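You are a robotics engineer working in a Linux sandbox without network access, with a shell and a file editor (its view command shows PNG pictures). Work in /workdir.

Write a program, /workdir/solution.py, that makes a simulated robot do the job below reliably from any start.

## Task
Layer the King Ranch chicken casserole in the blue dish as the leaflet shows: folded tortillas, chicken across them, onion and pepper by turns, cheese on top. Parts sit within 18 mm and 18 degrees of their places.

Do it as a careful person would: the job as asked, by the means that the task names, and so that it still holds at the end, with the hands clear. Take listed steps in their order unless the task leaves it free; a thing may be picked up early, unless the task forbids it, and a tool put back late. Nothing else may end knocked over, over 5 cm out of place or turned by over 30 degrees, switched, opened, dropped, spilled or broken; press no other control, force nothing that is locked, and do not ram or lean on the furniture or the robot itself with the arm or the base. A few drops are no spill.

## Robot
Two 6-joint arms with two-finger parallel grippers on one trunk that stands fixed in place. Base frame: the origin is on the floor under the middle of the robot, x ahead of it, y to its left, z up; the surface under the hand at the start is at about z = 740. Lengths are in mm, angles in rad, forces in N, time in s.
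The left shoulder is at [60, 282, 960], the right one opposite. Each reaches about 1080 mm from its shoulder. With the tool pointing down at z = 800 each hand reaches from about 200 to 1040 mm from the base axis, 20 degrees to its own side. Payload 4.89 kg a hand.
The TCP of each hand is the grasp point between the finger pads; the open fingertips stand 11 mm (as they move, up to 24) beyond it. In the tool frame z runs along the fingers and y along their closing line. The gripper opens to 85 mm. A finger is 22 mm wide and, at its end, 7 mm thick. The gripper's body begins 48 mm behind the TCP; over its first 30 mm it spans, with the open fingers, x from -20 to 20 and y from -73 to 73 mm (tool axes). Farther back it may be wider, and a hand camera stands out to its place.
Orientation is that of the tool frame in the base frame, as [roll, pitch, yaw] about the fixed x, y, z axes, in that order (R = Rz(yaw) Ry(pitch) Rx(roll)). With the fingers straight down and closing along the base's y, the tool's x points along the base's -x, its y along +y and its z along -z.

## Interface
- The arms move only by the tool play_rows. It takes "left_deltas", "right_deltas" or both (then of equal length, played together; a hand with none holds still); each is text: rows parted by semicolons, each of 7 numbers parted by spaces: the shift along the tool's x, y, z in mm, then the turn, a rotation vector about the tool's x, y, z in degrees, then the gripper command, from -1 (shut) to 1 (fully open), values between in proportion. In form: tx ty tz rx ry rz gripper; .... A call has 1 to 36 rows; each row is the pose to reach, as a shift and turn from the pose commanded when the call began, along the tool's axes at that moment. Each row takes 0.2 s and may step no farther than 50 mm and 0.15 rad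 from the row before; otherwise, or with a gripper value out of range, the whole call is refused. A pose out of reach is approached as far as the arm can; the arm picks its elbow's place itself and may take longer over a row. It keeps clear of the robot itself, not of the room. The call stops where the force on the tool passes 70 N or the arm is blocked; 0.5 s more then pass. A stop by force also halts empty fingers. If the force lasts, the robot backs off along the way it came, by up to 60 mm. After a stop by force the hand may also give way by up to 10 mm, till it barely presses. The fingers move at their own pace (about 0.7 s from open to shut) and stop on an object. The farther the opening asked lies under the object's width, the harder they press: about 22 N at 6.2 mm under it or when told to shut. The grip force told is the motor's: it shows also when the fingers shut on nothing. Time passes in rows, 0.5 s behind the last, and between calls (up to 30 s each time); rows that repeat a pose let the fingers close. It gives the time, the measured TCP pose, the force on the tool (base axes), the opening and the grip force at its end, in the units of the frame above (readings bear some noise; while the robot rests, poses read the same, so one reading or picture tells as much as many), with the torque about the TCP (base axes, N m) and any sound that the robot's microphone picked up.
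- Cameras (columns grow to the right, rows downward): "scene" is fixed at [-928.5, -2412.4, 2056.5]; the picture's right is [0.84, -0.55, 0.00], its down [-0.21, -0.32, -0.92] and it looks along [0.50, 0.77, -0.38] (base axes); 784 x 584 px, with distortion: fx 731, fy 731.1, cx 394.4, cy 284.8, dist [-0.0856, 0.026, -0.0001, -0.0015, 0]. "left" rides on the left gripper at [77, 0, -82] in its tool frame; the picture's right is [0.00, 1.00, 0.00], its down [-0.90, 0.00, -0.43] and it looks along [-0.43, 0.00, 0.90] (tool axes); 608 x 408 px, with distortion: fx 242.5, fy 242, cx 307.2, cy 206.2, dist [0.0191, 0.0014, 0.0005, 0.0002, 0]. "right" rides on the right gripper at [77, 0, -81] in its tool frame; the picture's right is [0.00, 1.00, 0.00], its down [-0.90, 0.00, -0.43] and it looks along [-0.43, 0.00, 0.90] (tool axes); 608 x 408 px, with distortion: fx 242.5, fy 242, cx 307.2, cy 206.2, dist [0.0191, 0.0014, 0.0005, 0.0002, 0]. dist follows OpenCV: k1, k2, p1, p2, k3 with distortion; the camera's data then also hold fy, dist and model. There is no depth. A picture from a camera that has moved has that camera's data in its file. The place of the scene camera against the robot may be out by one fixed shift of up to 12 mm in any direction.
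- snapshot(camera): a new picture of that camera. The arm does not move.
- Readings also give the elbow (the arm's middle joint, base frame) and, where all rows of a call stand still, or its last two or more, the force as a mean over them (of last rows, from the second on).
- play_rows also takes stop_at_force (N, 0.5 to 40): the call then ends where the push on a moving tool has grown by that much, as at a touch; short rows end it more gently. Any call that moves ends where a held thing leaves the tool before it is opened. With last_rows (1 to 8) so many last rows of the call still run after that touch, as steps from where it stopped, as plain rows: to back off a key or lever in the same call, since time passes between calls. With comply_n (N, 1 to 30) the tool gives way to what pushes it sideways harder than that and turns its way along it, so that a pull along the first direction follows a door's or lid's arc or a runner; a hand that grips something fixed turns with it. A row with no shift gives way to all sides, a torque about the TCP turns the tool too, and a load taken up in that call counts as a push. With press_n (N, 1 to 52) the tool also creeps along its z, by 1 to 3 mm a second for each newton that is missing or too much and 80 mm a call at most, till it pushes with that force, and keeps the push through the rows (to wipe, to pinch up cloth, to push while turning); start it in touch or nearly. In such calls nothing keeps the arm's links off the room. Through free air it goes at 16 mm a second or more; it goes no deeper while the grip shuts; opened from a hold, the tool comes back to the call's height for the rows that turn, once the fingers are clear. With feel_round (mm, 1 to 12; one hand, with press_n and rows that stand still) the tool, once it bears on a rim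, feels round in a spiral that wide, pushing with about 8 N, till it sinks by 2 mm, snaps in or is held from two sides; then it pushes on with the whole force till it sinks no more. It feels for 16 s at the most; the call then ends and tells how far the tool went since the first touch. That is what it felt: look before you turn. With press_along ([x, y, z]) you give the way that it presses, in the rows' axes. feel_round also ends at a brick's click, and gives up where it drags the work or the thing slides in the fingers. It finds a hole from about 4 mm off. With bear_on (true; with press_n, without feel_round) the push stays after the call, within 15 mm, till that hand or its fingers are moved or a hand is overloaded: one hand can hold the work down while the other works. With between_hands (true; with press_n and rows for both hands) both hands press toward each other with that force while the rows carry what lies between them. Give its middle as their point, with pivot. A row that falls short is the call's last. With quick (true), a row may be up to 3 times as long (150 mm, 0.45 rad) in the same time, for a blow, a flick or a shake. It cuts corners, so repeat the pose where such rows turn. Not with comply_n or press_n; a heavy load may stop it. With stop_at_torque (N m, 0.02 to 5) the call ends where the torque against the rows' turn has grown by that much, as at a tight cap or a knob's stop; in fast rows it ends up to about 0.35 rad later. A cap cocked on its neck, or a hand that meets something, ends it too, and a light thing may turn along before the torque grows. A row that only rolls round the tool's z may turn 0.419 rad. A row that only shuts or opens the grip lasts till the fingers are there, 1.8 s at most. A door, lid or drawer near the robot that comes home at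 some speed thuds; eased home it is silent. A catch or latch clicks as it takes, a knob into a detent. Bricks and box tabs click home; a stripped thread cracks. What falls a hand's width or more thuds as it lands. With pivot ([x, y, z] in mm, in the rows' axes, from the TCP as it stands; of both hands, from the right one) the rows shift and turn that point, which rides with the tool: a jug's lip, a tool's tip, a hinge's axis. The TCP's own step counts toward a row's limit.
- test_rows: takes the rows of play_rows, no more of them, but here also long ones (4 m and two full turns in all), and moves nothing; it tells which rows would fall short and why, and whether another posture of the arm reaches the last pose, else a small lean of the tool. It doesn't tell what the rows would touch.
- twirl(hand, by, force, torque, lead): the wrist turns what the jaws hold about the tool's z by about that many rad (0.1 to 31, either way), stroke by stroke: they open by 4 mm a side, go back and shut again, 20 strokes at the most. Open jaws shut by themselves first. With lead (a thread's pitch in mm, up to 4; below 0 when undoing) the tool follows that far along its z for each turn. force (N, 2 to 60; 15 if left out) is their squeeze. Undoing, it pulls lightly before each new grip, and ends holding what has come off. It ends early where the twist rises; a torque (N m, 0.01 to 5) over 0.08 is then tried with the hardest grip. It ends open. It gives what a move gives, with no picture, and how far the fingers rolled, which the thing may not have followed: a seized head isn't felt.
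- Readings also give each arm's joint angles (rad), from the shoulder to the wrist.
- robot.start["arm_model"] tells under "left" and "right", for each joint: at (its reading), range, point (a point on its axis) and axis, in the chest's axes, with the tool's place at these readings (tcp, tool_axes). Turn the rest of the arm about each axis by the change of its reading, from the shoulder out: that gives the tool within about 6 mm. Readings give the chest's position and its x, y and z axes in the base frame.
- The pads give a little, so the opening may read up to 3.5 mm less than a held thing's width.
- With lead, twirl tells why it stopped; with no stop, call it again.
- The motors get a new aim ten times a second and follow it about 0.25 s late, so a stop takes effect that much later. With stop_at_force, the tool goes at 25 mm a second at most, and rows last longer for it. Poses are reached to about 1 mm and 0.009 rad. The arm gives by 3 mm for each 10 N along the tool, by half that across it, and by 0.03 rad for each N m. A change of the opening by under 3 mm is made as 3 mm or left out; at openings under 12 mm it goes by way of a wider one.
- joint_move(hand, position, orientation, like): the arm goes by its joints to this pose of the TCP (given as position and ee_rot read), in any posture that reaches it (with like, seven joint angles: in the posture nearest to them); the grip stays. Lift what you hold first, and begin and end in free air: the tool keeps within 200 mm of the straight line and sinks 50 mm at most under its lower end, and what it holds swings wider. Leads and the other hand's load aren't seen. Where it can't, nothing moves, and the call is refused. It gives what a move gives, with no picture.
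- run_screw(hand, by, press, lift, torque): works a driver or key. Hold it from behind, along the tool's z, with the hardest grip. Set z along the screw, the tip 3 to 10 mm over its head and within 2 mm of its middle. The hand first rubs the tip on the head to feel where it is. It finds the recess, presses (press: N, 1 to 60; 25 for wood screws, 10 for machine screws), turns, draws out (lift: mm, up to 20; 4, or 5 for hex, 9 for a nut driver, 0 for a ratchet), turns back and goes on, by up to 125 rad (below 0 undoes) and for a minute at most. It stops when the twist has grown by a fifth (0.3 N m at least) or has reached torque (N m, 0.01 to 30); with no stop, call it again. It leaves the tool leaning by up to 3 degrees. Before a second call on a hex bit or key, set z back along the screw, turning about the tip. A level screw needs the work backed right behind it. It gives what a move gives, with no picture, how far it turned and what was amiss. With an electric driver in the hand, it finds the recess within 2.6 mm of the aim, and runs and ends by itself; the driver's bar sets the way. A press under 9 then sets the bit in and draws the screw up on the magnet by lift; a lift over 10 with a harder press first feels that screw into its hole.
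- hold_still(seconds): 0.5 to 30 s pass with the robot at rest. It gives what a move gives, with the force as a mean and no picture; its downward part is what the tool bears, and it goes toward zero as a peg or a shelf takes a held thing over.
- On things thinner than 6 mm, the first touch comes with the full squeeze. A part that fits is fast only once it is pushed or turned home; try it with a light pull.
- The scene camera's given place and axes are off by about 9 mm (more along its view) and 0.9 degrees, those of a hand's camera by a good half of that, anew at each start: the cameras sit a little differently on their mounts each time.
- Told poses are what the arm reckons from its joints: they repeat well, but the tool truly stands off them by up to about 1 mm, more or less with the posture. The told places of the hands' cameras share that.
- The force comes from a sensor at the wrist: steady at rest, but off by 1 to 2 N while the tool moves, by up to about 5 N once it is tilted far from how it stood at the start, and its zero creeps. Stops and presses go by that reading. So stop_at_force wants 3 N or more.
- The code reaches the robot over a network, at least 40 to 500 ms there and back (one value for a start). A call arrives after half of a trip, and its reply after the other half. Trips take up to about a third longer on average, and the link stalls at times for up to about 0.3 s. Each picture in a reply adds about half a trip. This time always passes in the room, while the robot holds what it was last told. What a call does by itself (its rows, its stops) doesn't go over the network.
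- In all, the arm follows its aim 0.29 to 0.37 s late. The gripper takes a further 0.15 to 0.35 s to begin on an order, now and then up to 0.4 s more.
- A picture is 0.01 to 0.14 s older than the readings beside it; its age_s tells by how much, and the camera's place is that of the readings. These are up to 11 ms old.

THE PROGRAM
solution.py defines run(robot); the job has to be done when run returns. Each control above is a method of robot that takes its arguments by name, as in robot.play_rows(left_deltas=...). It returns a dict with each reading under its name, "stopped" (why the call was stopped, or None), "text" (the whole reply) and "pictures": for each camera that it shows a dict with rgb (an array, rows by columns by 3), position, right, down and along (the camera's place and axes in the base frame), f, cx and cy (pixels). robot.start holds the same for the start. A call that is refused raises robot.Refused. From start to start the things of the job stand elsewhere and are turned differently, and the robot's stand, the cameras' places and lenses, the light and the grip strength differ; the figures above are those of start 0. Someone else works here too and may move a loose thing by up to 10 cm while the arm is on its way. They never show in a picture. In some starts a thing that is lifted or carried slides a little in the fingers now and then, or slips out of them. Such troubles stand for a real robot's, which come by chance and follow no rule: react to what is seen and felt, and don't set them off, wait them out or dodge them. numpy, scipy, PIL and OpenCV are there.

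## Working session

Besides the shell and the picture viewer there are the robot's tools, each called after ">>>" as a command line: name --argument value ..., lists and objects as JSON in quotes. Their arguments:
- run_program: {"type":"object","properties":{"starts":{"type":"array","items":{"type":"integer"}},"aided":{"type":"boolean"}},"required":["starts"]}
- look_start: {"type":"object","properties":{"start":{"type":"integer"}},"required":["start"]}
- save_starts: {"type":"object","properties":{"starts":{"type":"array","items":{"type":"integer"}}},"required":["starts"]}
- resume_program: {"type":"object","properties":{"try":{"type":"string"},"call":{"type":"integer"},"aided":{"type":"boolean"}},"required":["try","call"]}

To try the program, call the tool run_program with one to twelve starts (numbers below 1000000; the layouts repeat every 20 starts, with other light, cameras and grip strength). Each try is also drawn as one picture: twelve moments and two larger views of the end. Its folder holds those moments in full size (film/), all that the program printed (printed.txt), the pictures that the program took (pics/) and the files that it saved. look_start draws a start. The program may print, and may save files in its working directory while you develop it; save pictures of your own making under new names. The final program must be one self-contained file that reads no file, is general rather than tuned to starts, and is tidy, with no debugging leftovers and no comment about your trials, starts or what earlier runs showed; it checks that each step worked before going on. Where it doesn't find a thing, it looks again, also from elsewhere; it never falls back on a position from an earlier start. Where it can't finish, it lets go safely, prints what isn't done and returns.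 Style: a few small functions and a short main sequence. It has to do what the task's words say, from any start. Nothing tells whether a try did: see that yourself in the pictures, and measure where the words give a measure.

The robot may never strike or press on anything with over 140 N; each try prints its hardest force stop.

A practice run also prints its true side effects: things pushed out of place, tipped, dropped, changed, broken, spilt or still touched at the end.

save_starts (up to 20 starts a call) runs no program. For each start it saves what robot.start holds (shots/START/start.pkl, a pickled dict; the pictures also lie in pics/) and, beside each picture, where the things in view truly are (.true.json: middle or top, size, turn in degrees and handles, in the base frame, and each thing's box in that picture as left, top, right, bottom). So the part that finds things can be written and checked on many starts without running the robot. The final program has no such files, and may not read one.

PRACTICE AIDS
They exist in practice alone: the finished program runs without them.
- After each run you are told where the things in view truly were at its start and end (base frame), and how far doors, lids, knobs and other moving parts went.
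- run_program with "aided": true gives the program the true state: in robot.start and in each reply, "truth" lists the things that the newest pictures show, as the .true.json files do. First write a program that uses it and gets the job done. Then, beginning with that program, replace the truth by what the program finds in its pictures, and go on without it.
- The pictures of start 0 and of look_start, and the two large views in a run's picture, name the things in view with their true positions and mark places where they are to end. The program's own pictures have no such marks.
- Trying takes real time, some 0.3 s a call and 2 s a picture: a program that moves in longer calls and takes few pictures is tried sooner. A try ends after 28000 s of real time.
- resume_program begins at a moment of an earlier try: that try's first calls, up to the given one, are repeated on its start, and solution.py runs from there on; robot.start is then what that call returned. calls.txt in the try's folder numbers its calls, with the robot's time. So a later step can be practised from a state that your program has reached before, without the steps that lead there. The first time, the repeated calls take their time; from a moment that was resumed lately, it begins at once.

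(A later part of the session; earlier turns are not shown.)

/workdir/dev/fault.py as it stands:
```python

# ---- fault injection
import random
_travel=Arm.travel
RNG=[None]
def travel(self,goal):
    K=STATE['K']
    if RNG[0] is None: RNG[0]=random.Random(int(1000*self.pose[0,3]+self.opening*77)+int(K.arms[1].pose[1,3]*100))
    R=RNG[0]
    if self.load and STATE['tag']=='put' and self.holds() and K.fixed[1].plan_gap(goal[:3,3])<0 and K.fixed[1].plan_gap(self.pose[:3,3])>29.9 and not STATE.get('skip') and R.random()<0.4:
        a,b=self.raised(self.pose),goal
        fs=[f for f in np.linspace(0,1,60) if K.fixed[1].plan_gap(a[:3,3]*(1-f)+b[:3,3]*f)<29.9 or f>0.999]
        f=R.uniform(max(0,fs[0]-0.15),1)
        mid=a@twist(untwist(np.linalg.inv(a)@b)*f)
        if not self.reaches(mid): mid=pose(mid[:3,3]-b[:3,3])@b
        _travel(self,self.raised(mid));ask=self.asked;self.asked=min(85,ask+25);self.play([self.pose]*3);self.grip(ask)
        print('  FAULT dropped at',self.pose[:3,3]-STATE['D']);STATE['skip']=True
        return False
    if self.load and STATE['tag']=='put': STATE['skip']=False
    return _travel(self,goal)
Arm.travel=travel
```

```bash
cd /workdir/dev; ls; cat build.sh; wc -l p*.py; cat p1_geom.py p2_shapes.py
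```

```text
build.sh
corr.pkl
data.py
debug.py
dragtest.py
ed.py
fault.py
griptest.py
kit.py
lib.py
old
p1_geom.py
p2_shapes.py
p3_see.py
p4_find.py
p5_arm.py
p6_plan.py
p7_work.py
standtest.py
tour.py
#!/bin/bash
cd /workdir/dev; cat p[0-9]_*.py > ../solution.py; [ "$1" = clean ] || cat debug.py >> ../solution.py; [ "$1" = fault ] && cat fault.py >> ../solution.py; python -c "import ast;ast.parse(open('../solution.py').read())"; wc -l ../solution.py
   83 p1_geom.py
  158 p2_shapes.py
  160 p3_see.py
  191 p4_find.py
  135 p5_arm.py
  149 p6_plan.py
  315 p7_work.py
 1191 total
"""Layer the King Ranch chicken casserole in the blue dish, as the leaflet shows."""
from collections import namedtuple
from functools import lru_cache
from itertools import product

import cv2
import numpy as np
from scipy.ndimage import gaussian_filter1d
from scipy.spatial import cKDTree
from scipy.spatial.transform import Rotation

TABLE = 740.0
DOWN = np.diag([-1.0, 1.0, -1.0, 1.0])


# ---------------------------------------------------------------- geometry

@lru_cache(maxsize=1024)
def turned(*angles):
    return Rotation.from_euler("ZYX", angles, degrees=True).as_matrix()


def pose(at=(0, 0, 0), yaw=0.0, pitch=0.0, roll=0.0):
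    """A 4 x 4 pose from a position and turns in degrees about z, y and x."""
    matrix = np.eye(4)
    matrix[:3, :3], matrix[:3, 3] = turned(float(yaw), float(pitch), float(roll)), at
    return matrix


def twist(step):
    """A 4 x 4 pose from a shift (mm) and a rotation vector (degrees)."""
    matrix = pose(step[:3])
    matrix[:3, :3] = Rotation.from_rotvec(step[3:], degrees=True).as_matrix()
    return matrix


def untwist(matrix):
    return np.r_[matrix[:3, 3], Rotation.from_matrix(matrix[:3, :3]).as_rotvec(degrees=True)]


def carry(matrix, points):
    return points @ matrix[:3, :3].T + matrix[:3, 3]


def wrap(degrees):
    return (degrees + 180) % 360 - 180


def heading(vector):
    return np.degrees(np.arctan2(vector[1], vector[0]))


def unit(vectors):
    return vectors / np.maximum(np.linalg.norm(vectors, axis=-1, keepdims=True), 1e-9)


def tilt(matrix):
    return np.degrees(np.arccos(min(1.0, abs(matrix[2, 2]))))


def arc(radius, first, last, centre=(0, 0), count=24):
    angles = np.radians(np.linspace(first, last, count))
    return np.c_[np.cos(angles), np.sin(angles)] * radius + centre


def rounded(length, width, radius=0.5):
    x, y = length / 2 - radius, width / 2 - radius
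    corners = ((x, y), (-x, y), (-x, -y), (x, -y))
    return np.vstack([arc(radius, 90 * i, 90 * i + 90, c, 6) for i, c in enumerate(corners)])


def resample(corners, step):
    """Evenly spaced points round a closed polygon."""
    ring = np.vstack([corners, corners[:1]])
    run = np.r_[0, np.cumsum(np.linalg.norm(np.diff(ring, axis=0), axis=1))]
    at = np.linspace(0, run[-1], int(run[-1] / step), endpoint=False)
    return np.c_[np.interp(at, run, ring[:, 0]), np.interp(at, run, ring[:, 1])]


def outward(outline):
    """The normals of an anticlockwise outline."""
    along = unit(np.roll(outline, -1, 0) - np.roll(outline, 1, 0))
    return np.c_[along[:, 1], -along[:, 0]]


# ---------------------------------------------------------------- shapes

class Shape:
    """An outline in the x-y plane, extruded along z about its middle.

    profile lists the boxes (z, half length, lowest y, highest y) that the outline is scaled into
    for a body with rounded sides. tint weighs the logarithms of red, green and blue into a channel
    in which the body is brighter than what lies round it.
    """

    def __init__(self, corners, height, tint=None, profile=None, hole=None):
        self.outline, self.height, self.tint = resample(corners, 2.0), height, tint
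        (x, y), (half, high), low = self.outline.T, self.outline.max(0), self.outline[:, 1].min()
        levels = np.linspace(-height / 2, height / 2, 4)
        self.rings = np.array([np.c_[x * length / half, np.interp(y, (low, high), span), np.full(len(x), z)]
                               for z, length, *span in profile or [(z, half, low, high) for z in levels]])
        self.hull = np.vstack([np.insert(self.outline[::2], 2, z, 1) for z in levels])
        self.extent = np.abs(self.hull).max(0)
        self.origin = corners.min(0) - 30
        inside = np.zeros(np.ceil(np.ptp(corners, axis=0) * 2 + 120).astype(int)[::-1], np.uint8)
        polygons = [np.rint((p - self.origin) * 2).astype(np.int32) for p in (corners, hole) if p is not None]
        cv2.fillPoly(inside, polygons, 1)
        self.field = (cv2.distanceTransform(1 - inside, cv2.DIST_L2, 5)
                      - cv2.distanceTransform(inside, cv2.DIST_L2, 5)) / 2

    def gap(self, points):
        """The distance of points from the body, negative inside and 30 mm at the most."""
        cells = np.rint((points[..., :2] - self.origin) * 2).astype(int)
        cells = np.clip(cells, 0, np.array(self.field.shape[::-1]) - 1)
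        side, face = self.field[cells[..., 1], cells[..., 0]], np.abs(points[..., 2]) - self.height / 2
        outside = np.hypot(np.maximum(side, 0), np.maximum(face, 0))
        return np.minimum(outside + np.minimum(np.maximum(side, face), 0), 30)


class Food(Shape):
    """A kind of part.

    Its shades are the logarithms of its green and its blue over its red, less the sauce's. Its seats are
    where the jaws can take it: (a pose with y across the part, the width there, how poor a hold it is).
    The jaws close by pinch under that width, which gives a gentle grip of about 6 N.
    """

    def __init__(self, name, shades, pinch, seats, *args, **kwargs):
        super().__init__(*args, **kwargs)
        self.name, self.shades, self.pinch, self.seats = name, np.atleast_2d(shades), pinch, seats


class Solid:
    """A shape at a pose."""

    def __init__(self, shape, at):
        self.shape, self.pose = shape, at

    @property
    def centre(self):
        return self.pose[:3, 3]

    def hull(self):
        return carry(self.pose, self.shape.hull)

    def gap(self, points):
        return self.shape.gap((points - self.centre) @ self.pose[:3, :3])

    def plan_gap(self, points):
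        """The distance of points from the body as seen from above."""
        return self.gap(points * (1, 1, 0) + (0, 0, self.centre[2]))


def standing(part):
    return tilt(part.pose) > 55


def gap(points, solids):
    """The distance of each point from the table or the nearest of the solids."""
    nearest = np.minimum(points[..., 2] - TABLE, 30.0)
    for solid in solids:
        local = (points - solid.centre) @ solid.pose[:3, :3]
        near = (np.abs(local) < solid.shape.extent + 15).all(-1)
        if near.any():
            nearest[near] = np.minimum(nearest[near], solid.shape.gap(local[near]))
    return nearest


def oval(length, width, power):
    circle = arc(1, 0, 360, count=61)[:-1]
    return np.sign(circle) * np.abs(circle) ** (2 / power) * (length / 2, width / 2)


def seats(width, shifts, yaw=0, poorness=0):
    return [(pose(yaw=yaw) @ pose((x, 0, 0)), width, poorness + abs(x) / 6) for x in shifts]


# Each food has its length along x; onion and pepper bulge toward -y, a tortilla's flap opens to +y.
PEPPER_OUTLINE = np.vstack([arc(74, 230, 310, (0, 61.5)), arc(65, 310, 230, (0, 61.5))])
PEPPER_SEATS = [(pose((0, 61.5, 0), turn) @ pose((0, -69.5, 0)), 9, abs(turn) / 8)
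                for turn in (0, 12, -12, 24, -24, 34, -34)]
TORTILLA = Food("tortilla", (0.12, 0.16), 4, seats(50, (0, 15, -15, 30, -30, 44, -44)),
                np.vstack([arc(70.5, -21, 21), arc(70.5, 159, 201)]), 14, tint=(-3.0, 3.25, 0),
                profile=[(-6.2, 70.4, -23, 25.3), (-1.7, 67.7, -25.1, 25.1), (2, 62.5, -23.6, 22.5)])
CHICKEN = Food("chicken", (0.01, 0.0), 3.5, seats(45, (0, 10, -10, 20, -20)),
               oval(114.5, 46.4, 2.8), 18, tint=(2.4, -1.5, 0),
               profile=[(-8, 56.3, -22, 22), (-3, 57.3, -23.2, 23.2), (3, 57.3, -23.2, 23.2), (8, 54.3, -21, 21)])
ONION = Food("onion", (0.19, 0.42), 3.2, seats(44, (0, 6, -6)), arc(44, 180, 360, (0, 22)), 14, tint=(-2.0, 1.9, 0.4))
GREEN_PEPPER = Food("green pepper", (0.45, 0.07), 2, PEPPER_SEATS, PEPPER_OUTLINE, 14, tint=(-1.2, 1.5, -0.3))
RED_PEPPER = Food("red pepper", (-0.73, -0.6), 2, PEPPER_SEATS, PEPPER_OUTLINE, 14, tint=(1.2, -1.2, 0))
CHEESE = Food("cheese", [(-0.17, -0.7), (-0.06, -0.32)], 2.5,
              seats(50, (0, 13, -13, 26, -26)) + seats(76, (0, 12, -12), 90, 2),
              rounded(76, 50), 10, tint=(0.9, 0.1, -0.8))
PEPPERS = (GREEN_PEPPER, RED_PEPPER)
FOODS = (TORTILLA, CHICKEN, ONION, *PEPPERS, CHEESE)

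DISH = Shape(rounded(186, 286, 22), 72, tint=(-0.7, 0, 0.7), hole=rounded(166, 266, 12),
             profile=[(-36, 90, -140, 140), (-30, 93, -143, 143), (31, 93, -143, 143), (35, 91, -141, 141)])
SAUCE = Shape(rounded(166, 266, 12), 8, tint=(0.7, 0, -0.7), profile=[(4, 83, -133, 133)])
HANDLE = Shape(rounded(80, 26), 12)
BOARD = Shape(rounded(360, 820, 10), 14, tint=(1.5, -2.5, 0))
LEAFLET = Shape(rounded(297, 420), 80, tint=(-1, 0, 1.1), profile=[(40, 148.5, -210, 210)])

# The leaflet's layers: the height of the layer's underside over the dish's foot, and each
# part's x, y and turn about the dish's middle. Places next to a wall come first.
RECIPE = (
    (8, [(TORTILLA, 0, y, 0) for y in (96, -96, 32, -32)]),
    (22, [(CHICKEN, x, y, 90) for y in (62, -62) for x in (34, -34)]),
    (40, [(ONION, 0, 98, 0), (GREEN_PEPPER, 0, 49, 0), (ONION, 0, -98, 0), (RED_PEPPER, 0, -49, 0), (ONION, 0, 0, 0)]),
    (54, [(CHEESE, 0, y, 90) for y in (88, -88, 0)]),
)

FLANK = np.array([[0, 0, 1, 0], [1, 0, 0, 0], [0, 1, 0, 0], [0, 0, 0, 1.0]])
CAMERA_AT = np.array([77.0, 0.0, -82.0])
HOUSING = np.vstack([np.insert(resample(rounded(166, 90), 10) + (22, 0), 2, z, 1) for z in (-74, -110, -160)]
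                    + [np.insert(arc(70, 0, 345), 2, z, 1) for z in (-200, -250, -300)])


def fingertip(opening):
    """How far the fingertips stand beyond the TCP: they swing on 57.5 mm links."""
    return np.sqrt(57.5 ** 2 - (opening / 2 - 5.5) ** 2) - 33


@lru_cache(maxsize=None)
def fingers(opening):
    """The pads and their linkages in the tool frame, for a whole number of millimetres."""
    root = (opening / 2, fingertip(opening))
    pad = np.array([(0, 0), (0, -38), (12, -38), (12, -6.5), (7, -6), (7, 0)]) + root
    link = np.array([(0, -38), (-3, -46), (0, 0), (0, 0), (0, 0), (32, -52), (27, -44), (13, -38)]) + root
    link[2:5] = (5, -72), (5, -90), (67, root[1] - 95)
    shapes = Shape(pad, 22), Shape(link, 36)
    return [Solid(shape, pose(yaw=yaw) @ FLANK) for shape in shapes for yaw in (0, 180)]


@lru_cache(maxsize=None)
def hand(opening):
    """Points on the outside of the hand, in the tool frame."""
    corners = [(x, side * (opening / 2 + y), fingertip(opening) - z) for x in (-11, 0, 11) for side in (1, -1)
               for y, z in ((0, 0), (7, 0), (12, 6.5))]
    points = np.vstack([finger.hull() for finger in fingers(opening)])
    return np.vstack([corners, points[(np.abs(points[:, 1]) > opening / 2 + 2) | (points[:, 2] > 0)], HOUSING])
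```

```bash
cd /workdir/dev; cat p3_see.py p4_find.py
```

```text
# ---------------------------------------------------------------- seeing

class View:
    """A hand camera's picture, with the pose of the camera and the pixels that the hand hides."""

    def __init__(self, picture, tool, opening, correction, cast, bias=0):
        self.picture, self.cast = picture, cast
        self.told = pose(np.subtract(picture["position"], bias))
        self.told[:3, :3] = Rotation.from_matrix(
            np.c_[picture["right"], picture["down"], picture["along"]]).as_matrix()
        self.pose = self.told @ correction
        self.log = np.log(cv2.GaussianBlur(picture["rgb"].astype(np.float32), (0, 0), 0.8) + 10)
        hidden = np.zeros(self.log.shape[:2], np.uint8)
        for finger in fingers(round(opening)):
            hidden |= self.silhouette(finger.shape, tool @ finger.pose)[0]
        hidden[-45:] = 1
        self.clear = 1 - cv2.dilate(hidden, np.ones((15, 15), np.uint8), borderValue=1)

    def project(self, points, camera=None):
        camera = self.pose if camera is None else camera
        local = (points - camera[:3, 3]) @ camera[:3, :3]
        x, y = np.moveaxis(np.clip(local[..., :2] / np.maximum(local[..., 2:], 1), -4, 4), -1, 0)
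        lens, square = self.picture, x * x + y * y
        k1, k2, p1, p2, k3 = lens["dist"]
        scale = 1 + square * (k1 + square * (k2 + square * k3))
        return np.stack([lens["cx"] + lens["f"] * (x * scale + 2 * p1 * x * y + p2 * (square + 2 * x * x)),
                         lens["cy"] + lens["fy"] * (y * scale + 2 * p2 * x * y + p1 * (square + 2 * y * y))], -1)

    def shows(self, point):
        local = (point - self.pose[:3, 3]) @ self.pose[:3, :3]
        return 60 < local[2] < 600 and sample(self.clear, self.project(point)[None, None]).any()

    def colour(self, solid):
        """The solid's green and blue over its red, as logarithms; None where glare hides them."""
        inside = self.log[(self.silhouette(solid.shape, solid.pose)[0] & self.clear) > 0]
        unclipped = inside[inside.max(1) < np.log(258)]
        if len(unclipped) <= len(inside) * 0.4:
            return None
        return np.median(unclipped[:, 1:] - unclipped[:, :1], 0) - self.cast

    def channel(self, shape, pixels):
        """The pixels in the shape's tint, and what to take off them so that a food stands out from the blue dish."""
        logs = sample(self.log, pixels)
        blue = np.maximum(logs[..., 2] - logs[..., 0] - np.float32(self.cast[1] + 0.65), 0)
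        return logs @ np.float32(shape.tint), 5 * blue * (shape in FOODS)

    def silhouette(self, shape, at):
        """The mask that the shape covers, and the pixels of its skin."""
        rings = self.project(carry(at, shape.rings))
        mask = np.zeros(self.log.shape[:2], np.uint8)
        for share in np.linspace(0, len(rings) - 1, 5 * len(rings) - 4):
            lower, weight = int(share), share % 1
            ring = rings[lower] * (1 - weight) + rings[min(lower + 1, len(rings) - 1)] * weight
            cv2.fillPoly(mask, [np.rint(ring * 8).astype(np.int32)], 1, shift=3)
        return cv2.morphologyEx(mask, cv2.MORPH_CLOSE, np.ones((3, 3), np.uint8)), rings.reshape(-1, 2)


def sample(image, pixels):
    pixels = pixels.astype(np.float32)
    return cv2.remap(image, pixels[..., 0], pixels[..., 1], cv2.INTER_LINEAR, borderMode=cv2.BORDER_REPLICATE)


def in_sight(points, eye, solids):
    """Which points can be seen from the eye past the solids."""
    rays = points[:, None] + unit(eye - points)[:, None] * np.arange(6, 120, 4)[:, None]
    return gap(rays, solids).min(1) > 0.5


class Edges:
    """Where a view shows the edges that a solid's silhouette should have, within reach (mm)."""

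    def __init__(self, view, solid, reach, blockers):
        mask, pixels = view.silhouette(solid.shape, solid.pose)
        contours = cv2.findContours(mask, cv2.RETR_EXTERNAL, cv2.CHAIN_APPROX_NONE)[0]
        contour = max(contours, key=len)[::-1, 0].astype(float) if contours else np.zeros((1, 2))
        normals = outward(gaussian_filter1d(contour, 2, axis=0, mode="wrap"))[::3]
        nearest = cKDTree(pixels).query(contour[::3] + normals)[1]
        per_mm = view.picture["f"] / max((solid.centre - view.pose[:3, 3]) @ view.pose[:3, 2], 60)
        span = int(reach * per_mm) + 3
        steps = np.arange(-span, span + 1)
        lines = pixels[nearest, None] + normals[:, None] * steps[:, None]
        channel, blue = view.channel(solid.shape, lines)
        channel = gaussian_filter1d(channel - blue * (blue[:, span + 3, None] > 0), 0.7, axis=0, mode="wrap")
        clear = sample(view.clear, lines)
        fall = -gaussian_filter1d(channel, 1.0, axis=1, order=1, mode="nearest") * clear
        likely = np.maximum(fall, 0) * np.exp(-2 * (steps / span) ** 2)
        near_peak = np.abs(steps - steps[likely.argmax(1), None]) <= 2
        weights = np.maximum(fall, 1e-6) ** 3 * near_peak
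        shift = (weights * steps).sum(1) / weights.sum(1)
        anchors = solid.shape.rings.reshape(-1, 3)[nearest]
        seen = (clear[:, span] > 0) & (sample(view.clear, contour[None, ::3])[0] > 0)
        seen &= in_sight(carry(solid.pose, anchors), view.pose[:3, 3], blockers)
        self.view, self.share, self.grain = view, seen.mean() * (len(contour) > 30), max(1, per_mm / 1.3)
        self.anchors, self.normals = anchors[seen], normals[seen]
        self.found = (pixels[nearest] + normals * shift[:, None])[seen]
        self.strength = np.clip((fall * near_peak).max(1) / 0.04, 0, 1)[seen]

    def misfit(self, at, camera=None):
        return ((self.view.project(carry(at, self.anchors), camera) - self.found) * self.normals).sum(1) / self.grain


def solve(misfit, weights, values, slack, scale):
    """Robust least squares for values that are expected to lie within about slack of zero."""
    first = misfit(values)
    slopes = np.array([(misfit(values + 0.1 * step) - first) / 0.1 for step in np.eye(len(values))]).T
    prior, change = np.diag(4 / np.square(slack)), np.zeros(len(values))
    for softness in (3, 2, 1, 1):
        trust = weights / (scale ** 2 + ((first + slopes @ change) / softness) ** 2) / 4
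        change = -np.linalg.solve((slopes.T * trust) @ slopes + prior, slopes.T @ (trust * first) + prior @ values)
    return values + change


def fit(solid, views, blockers, slack, reaches=(12, 9, 6, 5, 4, 3, 3)):
    """The solid moved onto its edges in the views, and the share of its outline that agrees."""
    def moved(values):
        return solid.pose @ twist(values[:6])

    def misfit(values):
        at = moved(values)
        return np.concatenate([e.misfit(at) for e in edges]) + values[6]

    values = np.zeros(7)
    for reach in reaches:
        edges = [Edges(view, Solid(solid.shape, moved(values)), reach, blockers) for view in views]
        strength = np.concatenate([e.strength for e in edges])
        stiff = np.r_[1, 1, 1, 0.05, 0.05, 1, 1] if reach > 5 else 1
        values = solve(misfit, strength, values, np.r_[slack, 0.5] * stiff, 0.3 + reach / 4)
    agreement = (strength / (1 + (misfit(values) / 1.8) ** 4)).sum() / max(len(strength), 1)
    return Solid(solid.shape, moved(values)), agreement * min(1, max(e.share for e in edges) / 0.5)


def furniture(dish):
    """The dish's wall, sauce and handles, and the board that it stands on."""
    parts = ((DISH, (0, 0, 36)), (SAUCE, (0, 0, 4)), (HANDLE, (0, 153, 60)), (HANDLE, (0, -153, 60)),
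             (BOARD, (70, 0, -7)))
    return [Solid(shape, dish @ pose(at)) for shape, at in parts]


def calibrate(views, dish):
    """Fit the dish's place and the error of the camera's mount together to views of the dish."""
    def placed(values):
        return dish @ pose((*values[:2], 0), values[2])

    def misfit(values):
        solids, correction = furniture(placed(values)), twist(values[3:9])
        return np.concatenate([e.misfit(solids[i].pose, e.view.told @ correction) + values[9 + i]
                               for i, e in edges])

    values = np.zeros(11)
    for reach in (20, 20, 14, 9, 6, 4, 3, 2):
        wall, sauce, *rest = furniture(placed(values))
        for view in views:
            view.pose = view.told @ twist(values[3:9])
        edges = [(i, Edges(view, solid, reach, blockers)) for view in views
                 for i, (solid, blockers) in enumerate(((wall, rest[:2]), (sauce, [wall])))]
        strength = np.concatenate([e.strength for _, e in edges])
        values = solve(misfit, strength, values, np.r_[30, 30, 10, 7, 7, 12, 0.8, 0.8, 0.8, 1, 1], 0.3 + reach / 4)
    return placed(values), twist(values[3:9]), np.mean(np.abs(misfit(values)) < 1.6)


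# ---------------------------------------------------------------- finding

CELL = 3.0
SCAN_HEIGHT = 9
SURE, PLAUSIBLE = 0.72, 0.58
FLAT, FREE, UPRIGHT = (20, 20, 1, 1, 1, 20), (20, 20, 15, 40, 25, 20), (20, 20, 20, 10, 20, 25)


@lru_cache(maxsize=None)
def template(shape, yaw, roll):
    """The slopes that the shape's outline leaves in a plan view; rolled on edge it looks about half as wide."""
    outline = shape.outline * (1, 0.55 if roll else 1) @ pose(yaw=yaw)[:2, :2].T
    half = int(np.hypot(*shape.extent[:2]) / CELL) + 1
    slopes = np.zeros((2 * half + 1, 2 * half + 1, 2), np.float32)
    np.add.at(slopes, tuple(np.rint(outline / CELL).astype(int).T + half), -outward(outline) / len(outline))
    return slopes


def scan(view, shapes, low, high, hidden=(), roll=0):
    """Rough poses (score, solid) of the shapes in a box, seen in a plan view at the box's floor."""
    grid = np.stack(np.meshgrid(*(np.arange(low[i], high[i], CELL) for i in (0, 1)), low[2], indexing="ij"), -1)
    grid = grid[:, :, 0]
    pixels, clear = view.project(grid), view.clear.copy()
    for solid in hidden:
        clear &= 1 - view.silhouette(solid.shape, solid.pose)[0]
    valid = (sample(clear, pixels) > 0) & (np.linalg.norm(grid - view.pose[:3, 3], axis=-1) < 650)
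    if valid.sum() < 100:
        return []
    window = np.ix_(*(np.arange(at.min(), at.max() + 1) for at in np.nonzero(valid)))
    guesses = []
    for shape in shapes:
        plan = cv2.GaussianBlur(np.subtract(*view.channel(shape, pixels[window])), (0, 0), 0.9)
        slopes = np.stack(np.gradient(plan), -1)
        slopes *= valid[window][..., None] / np.sqrt((slopes ** 2).sum(-1, keepdims=True) + 0.06 ** 2)
        half = len(template(shape, 0, roll)) // 2
        slopes = np.pad(slopes, ((half, half), (half, half), (0, 0)))
        yaws = range(0, 360 if shape in (ONION, *PEPPERS) else 180, 10)
        scores = np.array([cv2.matchTemplate(slopes, template(shape, yaw, roll), cv2.TM_CCORR) for yaw in yaws])
        best = scores.max(0)
        for i, j in np.argwhere((best > 0.4) & (best == cv2.dilate(best, np.ones((15, 15))))):
            at = pose(grid[window][i, j], yaws[scores[:, i, j].argmax()], roll=roll)
            guesses.append((best[i, j], Solid(shape, at)))
    return sorted(guesses, key=lambda guess: -guess[0])


def colour_match(view, solid):
    """1 where the picture has the food's colour inside its outline, falling toward 0 for others."""
    colour = view.colour(solid)
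    if colour is None:
        return 0.0 if solid.shape in PEPPERS else 0.95
    spread = np.array([0.03, 0.1]) + 0.2 * np.abs(solid.shape.shades)
    return np.exp(-max(0, np.linalg.norm((colour - solid.shape.shades) / spread, axis=1).min() - 1.3) ** 2 / 4)


def flap_outward(part, views):
    """The tortilla turned so that the curved edge of its flap lies toward +y."""
    def crease(at):
        lines = np.stack([arc(radius, 35, 145, (0, -50), 40) for radius in np.arange(64, 78)], 1)
        total = 0
        for view in views:
            pixels = view.project(carry(at, np.insert(lines, 2, 5, 2)))
            bend = gaussian_filter1d(sample(view.log, pixels).mean(2), 1.2, axis=1, order=2)[:, 3:-3]
            total += (np.abs(gaussian_filter1d(bend, 1.5, axis=0)).max(1) * sample(view.clear, pixels).min(1)).sum()
        return total

    part.pose = max((part.pose, part.pose @ pose(yaw=180)), key=crease)
    return part


def postures(guess, eye, board):
    """The ways in which a guessed part may lie, the likeliest first: (pose, slack of the fit)."""
    def at_height(z):
        at = guess.pose.copy()
        at[:3, 3] += (guess.centre - eye) * (z - guess.centre[2]) / (guess.centre[2] - eye[2])
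        return at

    if standing(guess):
        return [(guess.pose @ pose(roll=roll), UPRIGHT) for roll in (0, 180)]
    floor = guess.centre[2] - SCAN_HEIGHT if board.plan_gap(guess.centre) < 0 else TABLE
    ways = [(at_height(floor + guess.shape.height / 2), slack) for slack in (FLAT, FREE)]
    edge = board.plan_gap(guess.centre + np.insert(arc(10, 0, 345), 2, 0, 1))
    if abs(edge.mean()) < 29:
        downhill, leaning = pose(yaw=15 * edge.argmax()), at_height(TABLE + 17)
        leaning[:3, :3] = (downhill @ pose(pitch=22) @ downhill.T @ leaning)[:3, :3]
        ways.append((leaning, FREE))
    if guess.shape in PEPPERS:
        ways += [(at_height(floor + 12) @ pose(roll=roll), UPRIGHT) for roll in (90, -90)]
    return ways + [(at_height(floor + 18) @ pose(pitch=pitch, roll=roll), FREE)
                   for pitch, roll in ((24, 0), (-24, 0), (0, 28), (0, -28))]


def refine(shape, starts, views, fixed, neighbours=()):
    """How sure the best fit from these starts is, and the part as fitted."""
    board, blockers, fits = fixed[4], [fixed[0], *neighbours], []
    for at, slack in starts:
        part, sure = fit(Solid(shape, at), views, blockers, slack)
        if 0.5 < sure and tilt(part.pose) > 12:
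            part, sure = fit(part, views, blockers, slack, (5, 5, 4, 3))
        sunk = np.maximum(-gap(part.hull(), fixed) - (2 if fixed[1].plan_gap(part.centre) < 0 else 4), 0)
        part.pose[2, 3] += sunk.max()
        doubt = 0.02 * sunk.max() + 0.2 * sunk.mean() + 0.001 * min(tilt(part.pose), 20)
        fits.append((sure - doubt + 0.03 * (slack is FLAT), part))
        sure, part = max(fits, key=lambda entry: entry[0])
        if sure > (0.99, 0.95, 0.85)[min(len(fits), 3) - 1] + 0.1 * (shape in PEPPERS and len(fits) in (3, 4)):
            break
        if sure < 0.25 and shape not in PEPPERS:
            break
    if standing(part) and (part.centre - board.centre) / BOARD.extent ** 2 @ part.pose[:3, 2] < 0:
        part.pose = part.pose @ pose(pitch=180)
    return sure * max(colour_match(view, part) for view in views), part


def overlap(one, other):
    """Whether two solids take up much the same room."""
    outlines = [cv2.convexHull(np.float32(part.hull()[:, :2])) for part in (one, other)]
    return cv2.intersectConvexConvex(*outlines)[0] > 0.55 * min(map(cv2.contourArea, outlines))


def stacked(one, other):
    """Whether one of two parts rests on the other."""
    lower, upper = sorted((one, other), key=lambda part: part.centre[2])
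    return upper.centre[2] > lower.centre[2] + 8 and -6 < lower.gap(upper.hull()).min() < 3


def clash(one, other):
    """Whether one part would have to pass through the other."""
    core = np.insert(one.shape.outline - 4 * outward(one.shape.outline), 2, 0, 1)
    return np.mean(other.gap(carry(one.pose, core)) < -2) > 0.1


def choose(fitted, expected):
    """The fits that can be believed together; a long outline counts for more, and less is asked of an expected part."""
    parts = []
    for sure, part in sorted(fitted, key=lambda entry: -entry[0] - len(entry[1].shape.outline) / 1500):
        rivals = [other for other in parts if overlap(part, other)]
        instead = not rivals and any(part.shape is other.shape and overlap(part, other) for other in expected)
        possible = all(stacked(part, other) for other in rivals) and not any(clash(part, other) for other in parts)
        if possible and sure > (PLAUSIBLE if instead or part in expected else SURE):
            parts.append(part)
    return parts


def find(views, boxes, known, fixed, favour):
    """The parts that the views show in the boxes or near their known places; favour gives some foods a head start."""
    fitted, expected, tried = [], [], []
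    for old in known:
        seeing = [view for view in views if view.shows(old.centre)]
        inside = fixed[1].plan_gap(old.centre) < 0
        laid = inside and tilt(old.pose) < 4
        if seeing:
            starts = [(old.pose, slack) for slack in ((FLAT,) if laid else (FLAT, FREE))]
            sure, part = refine(old.shape, starts, seeing, fixed, [other for other in known if other is not old])
            fitted.append((sure + 0.1 * laid, part))
            if inside and sure + 0.1 * laid > PLAUSIBLE:
                expected.append(part)
    guesses = [(score * colour_match(view, guess) ** 0.5, guess, view)
               for view, box in product(views, boxes) for score, guess in scan(view, *box)]
    for score, guess, view in sorted(guesses, key=lambda entry: -entry[0]):
        repeat = sum(guess.shape is old.shape and standing(guess) == standing(old)
                     and np.linalg.norm(guess.centre - old.centre) < 15 for old in tried)
        taken = any(sure > 0.85 + favour.get(guess.shape, 0) and overlap(guess, part) for sure, part in fitted)
        if score > 0.55 and repeat < 2 and not taken:
            tried.append(guess)
            seeing = [other for other in views if other is view or other.shows(guess.centre)]
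            fitted.append(refine(guess.shape, postures(guess, view.pose[:3, 3], fixed[4]), seeing, fixed))
    parts = choose([(sure + favour.get(part.shape, 0), part) for sure, part in fitted], expected)
    return [flap_outward(part, views) if part.shape is TORTILLA else part for part in parts]


def find_load(view, tool, load):
    """The held part in the tool's frame, moved to where the view shows it if it has slid along the pads."""
    def slid(shift):
        return Solid(load.shape, pose((shift, 0, 0)) @ load.pose)

    def agreement(shift):
        part, sure = fit(Solid(load.shape, tool @ slid(shift).pose), [view], [], (0.7,) * 6, (4, 3))
        return sure * colour_match(view, part)

    shifts = np.arange(-45, 46, 3)
    scores = np.array([agreement(shift) for shift in shifts])
    clearly = scores.max() > max(0.5, scores[np.abs(shifts) <= 3].max() + 0.08)
    return slid(shifts[scores.argmax()]) if clearly and not standing(load) else load


def find_leaflet(views, dish):
    """The leaflet that leans behind the board."""
    guesses = [dish @ pose((275, y, -12), pitch=-60) @ pose((148.5, 0, -40)) for y in range(-140, 141, 70)]
    fits = [fit(Solid(LEAFLET, at), views, [], (30, 60, 20, 5, 0.1, 5), (60, 45, 30, 15, 8, 5, 5, 4)) for at in guesses]
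    return max(fits, key=lambda result: result[1])[0]
```

```bash
cd /workdir/dev; cat p5_arm.py p6_plan.py
```

```text
# ---------------------------------------------------------------- moving

CRUISE = TABLE + 102
WIDE = 85


class Stuck(Exception):
    """The job cannot go on."""


def lean_and_yaw(tool):
    """A tool's turn, split into its lean from straight down (a rotation vector) and its yaw."""
    axis = np.cross((0, 0, -1), tool[:3, 2])
    lean = unit(axis) * np.degrees(np.arctan2(np.linalg.norm(axis), -tool[2, 2]))
    return lean, heading((twist(np.r_[0, 0, 0, -lean]) @ tool @ DOWN)[:3, 0])


def line(start, goal, step=40.0):
    """Poses from start to goal, short enough apart for a row each."""
    move = untwist(np.linalg.inv(start) @ goal)
    count = int(max(np.linalg.norm(move[:3]) / step, np.linalg.norm(move[3:]) / 7)) + 1
    return [start @ twist(move * i / count) for i in range(1, count + 1)]


class Arm:
    """One arm with its gripper and its camera."""

    def __init__(self, robot, side):
        self.robot, self.side, self.sign = robot, side, 1 if side == "left" else -1
        self.base = np.add(robot.start["chest position"], (60, 420 * self.sign, 0))
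        self.rest = pose(self.base + (290, -30 * self.sign, 110)) @ DOWN
        self.correction, self.cast, self.bias = np.eye(4), np.zeros(2), np.zeros(3)
        self.wall, self.asked, self.load = np.inf, WIDE, None
        self.read(robot.start)

    def read(self, reply):
        self.pose = pose(reply[f"{self.side}_position"] - self.bias, *np.degrees(reply[f"{self.side}_ee_rot"][::-1]))
        self.opening, self.squeeze = reply[f"{self.side}_gripper_width"], reply[f"{self.side}_gripper_force"]

    def posture(self, tool):
        """Where the forearm ends, seen from the arm's base, the arm's bearing, and the wrist's roll."""
        centre = carry(tool, np.array([0, 0, -242.0])) - self.base
        bearing = np.arctan2(centre[1], centre[0]) + self.sign * np.arcsin(133.5 / max(np.hypot(*centre[:2]), 134))
        normal = np.array([-np.sin(bearing), np.cos(bearing), 0])
        link = unit(np.cross(tool[:3, 2], normal))
        roll = np.degrees(np.arctan2(link @ tool[:3, 1], -link @ tool[:3, 0]))
        return centre - 100 * link + 133.5 * self.sign * normal, np.degrees(bearing), roll

    def reaches(self, tool):
        end, _, roll = self.posture(tool)
        leftmost = max(end[1] + self.base[1], carry(tool, np.array([0, 0, -290.0]))[1])
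        return (np.linalg.norm(end) < 808 and np.hypot(*end[:2]) > 110 and abs(roll) < 163
                and leftmost < self.wall - 82 and end[2] + self.base[2] > CRUISE + 10)

    def gets_to(self, tool):
        """Whether the arm reaches a pose, and also the ways up from it, straight and along the fingers."""
        return all(map(self.reaches, (tool, pose((0, 0, 80)) @ tool, pose((0, 0, 50)) @ tool @ pose((0, 0, -40)))))

    def play(self, poses, **options):
        """Go through the poses; False if the arm was stopped on the way."""
        for first in range(0, len(poses), 36):
            here = np.linalg.inv(self.pose)
            rows = ";".join(" ".join(f"{value:.3f}" for value in (*untwist(here @ at), self.asked / 42.5 - 1))
                            for at in poses[first:first + 36])
            reply = self.robot.play_rows(**{f"{self.side}_deltas": rows}, **options)
            self.read(reply)
            if reply["stopped"]:
                return False
        return True

    def grip(self, opening):
        self.asked = min(opening, WIDE)
        self.play([self.pose] * 2)

    def holds(self, force=1.2):
        return self.squeeze > force and self.opening > self.asked + 0.3

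    def raised(self, tool):
        """The pose straight above this one at which hand and load pass over the dish."""
        points = hand(50) if self.load is None else np.vstack([hand(50), self.load.hull()])
        return pose((0, 0, max(0, CRUISE - carry(tool, points)[:, 2].min()))) @ tool

    def travel(self, goal):
        """Go up, across and down to the goal, turning the way that the wrist allows."""
        ends = np.array([np.r_[at[:3, 3], *lean_and_yaw(at)] for at in (self.raised(self.pose), self.raised(goal))])
        for end, at in zip(ends, (self.pose, goal)):
            _, bearing, roll = self.posture(at)
            end[6] = bearing - roll + wrap(end[6] - bearing + roll)
        change = ends[1] - ends[0]
        count = int(max(np.linalg.norm(change[:3]) / 42, (np.linalg.norm(change[3:6]) + abs(change[6])) / 7)) + 1
        across = [self.raised(twist(at[:6]) @ pose(yaw=at[6]) @ DOWN) for at in np.linspace(*ends, count + 1)]
        poses = line(self.pose, across[0]) + across + line(across[-1], goal) + [goal]
        return self.play(poses) and np.linalg.norm(self.pose[:3, 3] - goal[:3, 3]) < 12

    def ease(self, goal, slow=18.0, step=2.0):
        """Go straight to the goal, the last stretch slowly, stopping at a touch; tells how far short it ended."""
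        way = goal[:3, 3] - self.pose[:3, 3]
        near = pose(-unit(way) * min(slow, np.linalg.norm(way))) @ goal
        if not self.play(line(self.pose, near, 30) + line(near, goal, step) + [goal], stop_at_force=4):
            self.play([pose(-unit(way) * 1.5) @ self.pose] * 2)
        return np.linalg.norm(goal[:3, 3] - self.pose[:3, 3])

    def let_go(self, opening):
        """Open the jaws, back out along the fingers and rise."""
        self.grip(opening)
        self.load = None
        back = self.pose @ pose((0, 0, -28 - tilt(self.pose) / 4))
        self.play(line(self.pose, back, 7) + line(back, self.raised(back)))

    def set_down(self):
        """Empty the hand: a load that is still held is lowered until it touches, and let go."""
        if self.load and self.holds():
            height = carry(self.pose, self.load.hull())[:, 2].min() - TABLE
            self.ease(pose((0, 0, -height)) @ self.pose, slow=height)
            self.let_go(self.opening + 8)
        self.load = None

    def snapshot(self):
        picture = self.robot.snapshot(camera=self.side)["pictures"][self.side]
        return View(picture, self.pose, min(self.opening, WIDE), self.correction, self.cast, self.bias)

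    def look(self, point, stations):
        """Views of a point from camera stations (x, y, z from the point, yaw), leaning where reach is short."""
        views = []
        for *offset, yaw in stations:
            tools = [pose(point, pitch=pitch, roll=roll) @ pose(offset) @ pose(yaw=yaw) @ DOWN @ pose(-CAMERA_AT)
                     for pitch, roll in ((0, 0), (-10, 0), (0, 10), (-20, 0), (-10, 10), (-30, 0), (0, 20), (-20, 20))]
            tool = next((tool for tool in map(self.raised, tools) if self.reaches(tool)), None)
            if tool is not None:
                self.asked = WIDE
                self.travel(tool)
                views.append(self.snapshot())
        return views


# ---------------------------------------------------------------- planning

Grasp = namedtuple("Grasp", "cost tool width opening weak held goal")
Release = namedtuple("Release", "cost tool part")
LET_GO = 5
BUDGET = 50.0
TOLERANCE, NEARLY = 14, 45


def turns(place):
    """The poses in which a part fills a place: chicken and cheese may lie either way round."""
    return [place.pose, place.pose @ pose(yaw=180)] if place.shape in (CHICKEN, CHEESE) else [place.pose]


def miss(part, place):
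    """How far a part is from a place: the larger of millimetres, with height counted twice, and degrees."""
    if part.shape is not place.shape:
        return np.inf
    errors = [untwist(np.linalg.inv(at) @ part.pose) for at in turns(place)]
    return min(max(np.linalg.norm(error[:3] * (1, 1, 2)), np.linalg.norm(error[3:])) for error in errors)


def tightness(points, obstacles):
    """Infinite where the points touch something, and else the higher the less room they have."""
    nearest = gap(points, obstacles).min()
    if nearest < 0.4:
        return np.inf
    return 10 * max(0, 1.4 - nearest) + 1.5 * max(0, 6 - gap(points + (0, 0, 5), obstacles).min())


def around(at, solids):
    """The solids that a hand working at this pose could meet."""
    return [solid for solid in solids
            if np.linalg.norm(solid.centre - at[:3, 3]) < 130 + np.linalg.norm(solid.shape.extent)]


def plan_release(arm, held, width, goal, obstacles, budget=BUDGET):
    """The best way to let go of a held part at its goal: leaning, shifted or higher where room is short.

    A part that is held on edge is leant so far over, with its edge on the ground, that it falls flat.
    """
    to_tool = np.linalg.inv(held.pose)
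    along = (goal @ to_tool)[:3, 0]
    across = unit(np.cross((0, 0, 1), along))
    ways = (((32, -32, 40, -40), (0,), (1, 3)) if standing(held)
            else ((0, 5, -5, 10, -10, 15, -15, 20, -20), (0, 12, -12), (1.5, 4.5, 8, 12)))
    options = [(0.4 * abs(shift) + 0.06 * shift ** 2 + 0.25 * abs(lean) + 0.6 * abs(pitch) + 0.35 * drop,
                shift, lean, pitch, drop) for shift, lean, pitch, drop in product((0, 2.5, -2.5, 5, -5, 8, -8), *ways)]
    obstacles = around(goal, obstacles)
    if not standing(held) and abs(arm.posture(goal @ to_tool)[2]) > 165:
        return None
    best = Release(budget, None, None)
    for cost, shift, lean, pitch, drop in sorted(options):
        if cost >= best.cost:
            break
        part = Solid(held.shape, twist(np.r_[goal[:3, 3] + across * shift, along * lean + across * pitch])
                     @ pose(-goal[:3, 3]) @ goal)
        part.pose[2, 3] += goal[2, 3] - held.shape.height / 2 + drop - part.hull()[:, 2].min()
        tool = part.pose @ to_tool
        if arm.reaches(tool):
            cost += tightness(np.vstack([carry(tool, hand(min(round(width) + LET_GO, WIDE))), part.hull()]), obstacles)
            if cost < best.cost and arm.gets_to(tool):
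                best = Release(cost, tool, part)
    return best if best.part else None


@lru_cache(maxsize=None)
def grasp_options(shape, upright):
    """The ways to take a part, the best first, as (cost, seat, width, pitch, roll, depth, opening, flip, weak).

    upright is 0 for a part that lies flat, and 1 or -1 as its y points up or down.
    """
    def weakness(lack):
        return 0.3 * abs(lack) + 0.25 * max(0, lack - 2) ** 2 + 2 * max(0, lack + 2.5 - shape.height / 2)

    places, options = shape.seats, []
    if upright:
        places = [(pose(seat[:3, 3], roll=-90 * upright), shape.height,
                   0.3 * poorness + 0.4 * (12 - upright * seat[1, 3])) for seat, _, poorness in places]
    for (seat, width, poorness), pitch, roll, shallow, (spare, narrowness), flip in product(
            places, (0, 15, -15, 30, -30), (0, 4, -4, 8, -8, 12, -12, 17, -17, 24, -24), (-3, -1.5, *range(9)),
            ((14, 0), (9, 1.5), (6, 4)), (0, 180)):
        depth, step = shape.height / 2 - 2.5 - shallow, width / 2 * np.sin(np.radians(abs(roll)))
        if shallow + step < shape.height - 5:
            cost = poorness + 0.12 * abs(pitch) + 0.2 * abs(roll) + weakness(shallow + step) + weakness(shallow - step)
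            options.append((cost + narrowness, seat, width, pitch, roll, depth, min(width + spare, WIDE), flip,
                            shallow + step > shape.height / 2 - 2))
    return sorted(options, key=lambda option: option[0])


def plan_grasp(arm, part, obstacles, goals=(), budget=BUDGET):
    """The best way to take a part; with goals, the best from which it can also be laid at one of them."""
    best, releases, near = Grasp(budget, *[None] * 6), {}, around(part.pose, obstacles)
    upright = np.sign(part.pose[2, 1]) * standing(part)
    for cost, seat, width, pitch, roll, depth, opening, flip, weak in grasp_options(part.shape, upright):
        if cost >= best.cost:
            break
        into_seat = pose(yaw=flip) @ DOWN @ pose((0, 0, depth - fingertip(width)))
        tool = part.pose @ seat @ pose(pitch=pitch, roll=roll) @ into_seat
        tips = carry(tool, hand(width)[:18])
        if gap(tips, near).min() < 0.4 or not arm.reaches(tool):
            continue
        points = np.vstack([carry(tool, hand(opening)), tips])
        cost += 0.06 * tilt(tool) + tightness(points, near)
        way = [-tool[:3, 2] * back for back in (12, 25, 40)] + [(0, 0, up) for up in (12, 25, 45)]
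        if cost >= best.cost or not arm.gets_to(tool) or any(gap(points + step, near).min() < 0.4 for step in way):
            continue
        held = Solid(part.shape, np.linalg.inv(seat @ pose(pitch=pitch) @ into_seat))
        for goal in goals:
            key = id(seat), pitch, flip, round(depth / 2), id(goal)
            if key not in releases:
                releases[key] = plan_release(arm, held, width, goal, obstacles, best.cost - cost)
            if releases[key] and cost + releases[key].cost < best.cost:
                best = Grasp(cost + releases[key].cost, tool, width, opening, weak, held, goal)
        if not goals:
            best = Grasp(cost, tool, width, opening, weak, held, None)
    return best if best.held else None


def plan_press(arm, part, way, obstacles):
    """The pose in which the shut fingers, set on top of the part, can draw it that way; None if there is none."""
    top = carry(part.pose, part.shape.seats[0][0][:3, 3]) + (0, 0, part.shape.height / 2)
    bearing, steps = heading(top - arm.base), np.linspace(0, way, 8)[:, None]
    for lean, turn in product((0, 15, 30), (0, 180, 90, -90)):
        tool = (pose(top, bearing, -lean) @ pose(yaw=heading(part.pose[:3, 0]) - bearing + turn) @ DOWN
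                @ pose((0, 0, -fingertip(0) - lean / 7)))
        if (arm.gets_to(tool) and arm.gets_to(pose(way) @ tool)
                and gap(carry(tool, hand(0)) + steps, obstacles).min() > 2):
            return tool
    return None


def plan_drag(arm, part, place, obstacles):
    """For a part that is hard to take: the fingers' pose on it and the way to draw it to its place, or else clear."""
    near, hull = around(part.pose, obstacles), part.hull() + (0, 0, 4)
    home, level = (place.centre - part.centre) * (1, 1, 0), pose(place.centre, heading(part.pose[:3, 0]))
    if 8 < np.linalg.norm(home) < NEARLY and miss(Solid(part.shape, level), place) < TOLERANCE:
        return plan_press(arm, part, home, near), home
    best, least, touching = (None, None), 20, min(gap(hull, near).min(), 1) - 1
    for length, direction in product((25, 45, 70), range(0, 360, 30)):
        way = pose(yaw=direction)[:3, 0] * length
        tool = plan_press(arm, part, way, near)
        if tool is not None and gap(hull + np.linspace(0, way, 8)[:, None], near).min() > touching:
            grasp = plan_grasp(arm, Solid(part.shape, pose(way) @ part.pose), obstacles, budget=least - length / 20)
            if grasp and not grasp.weak:
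                best, least = (tool, way), grasp.cost + length / 20
    return best
```

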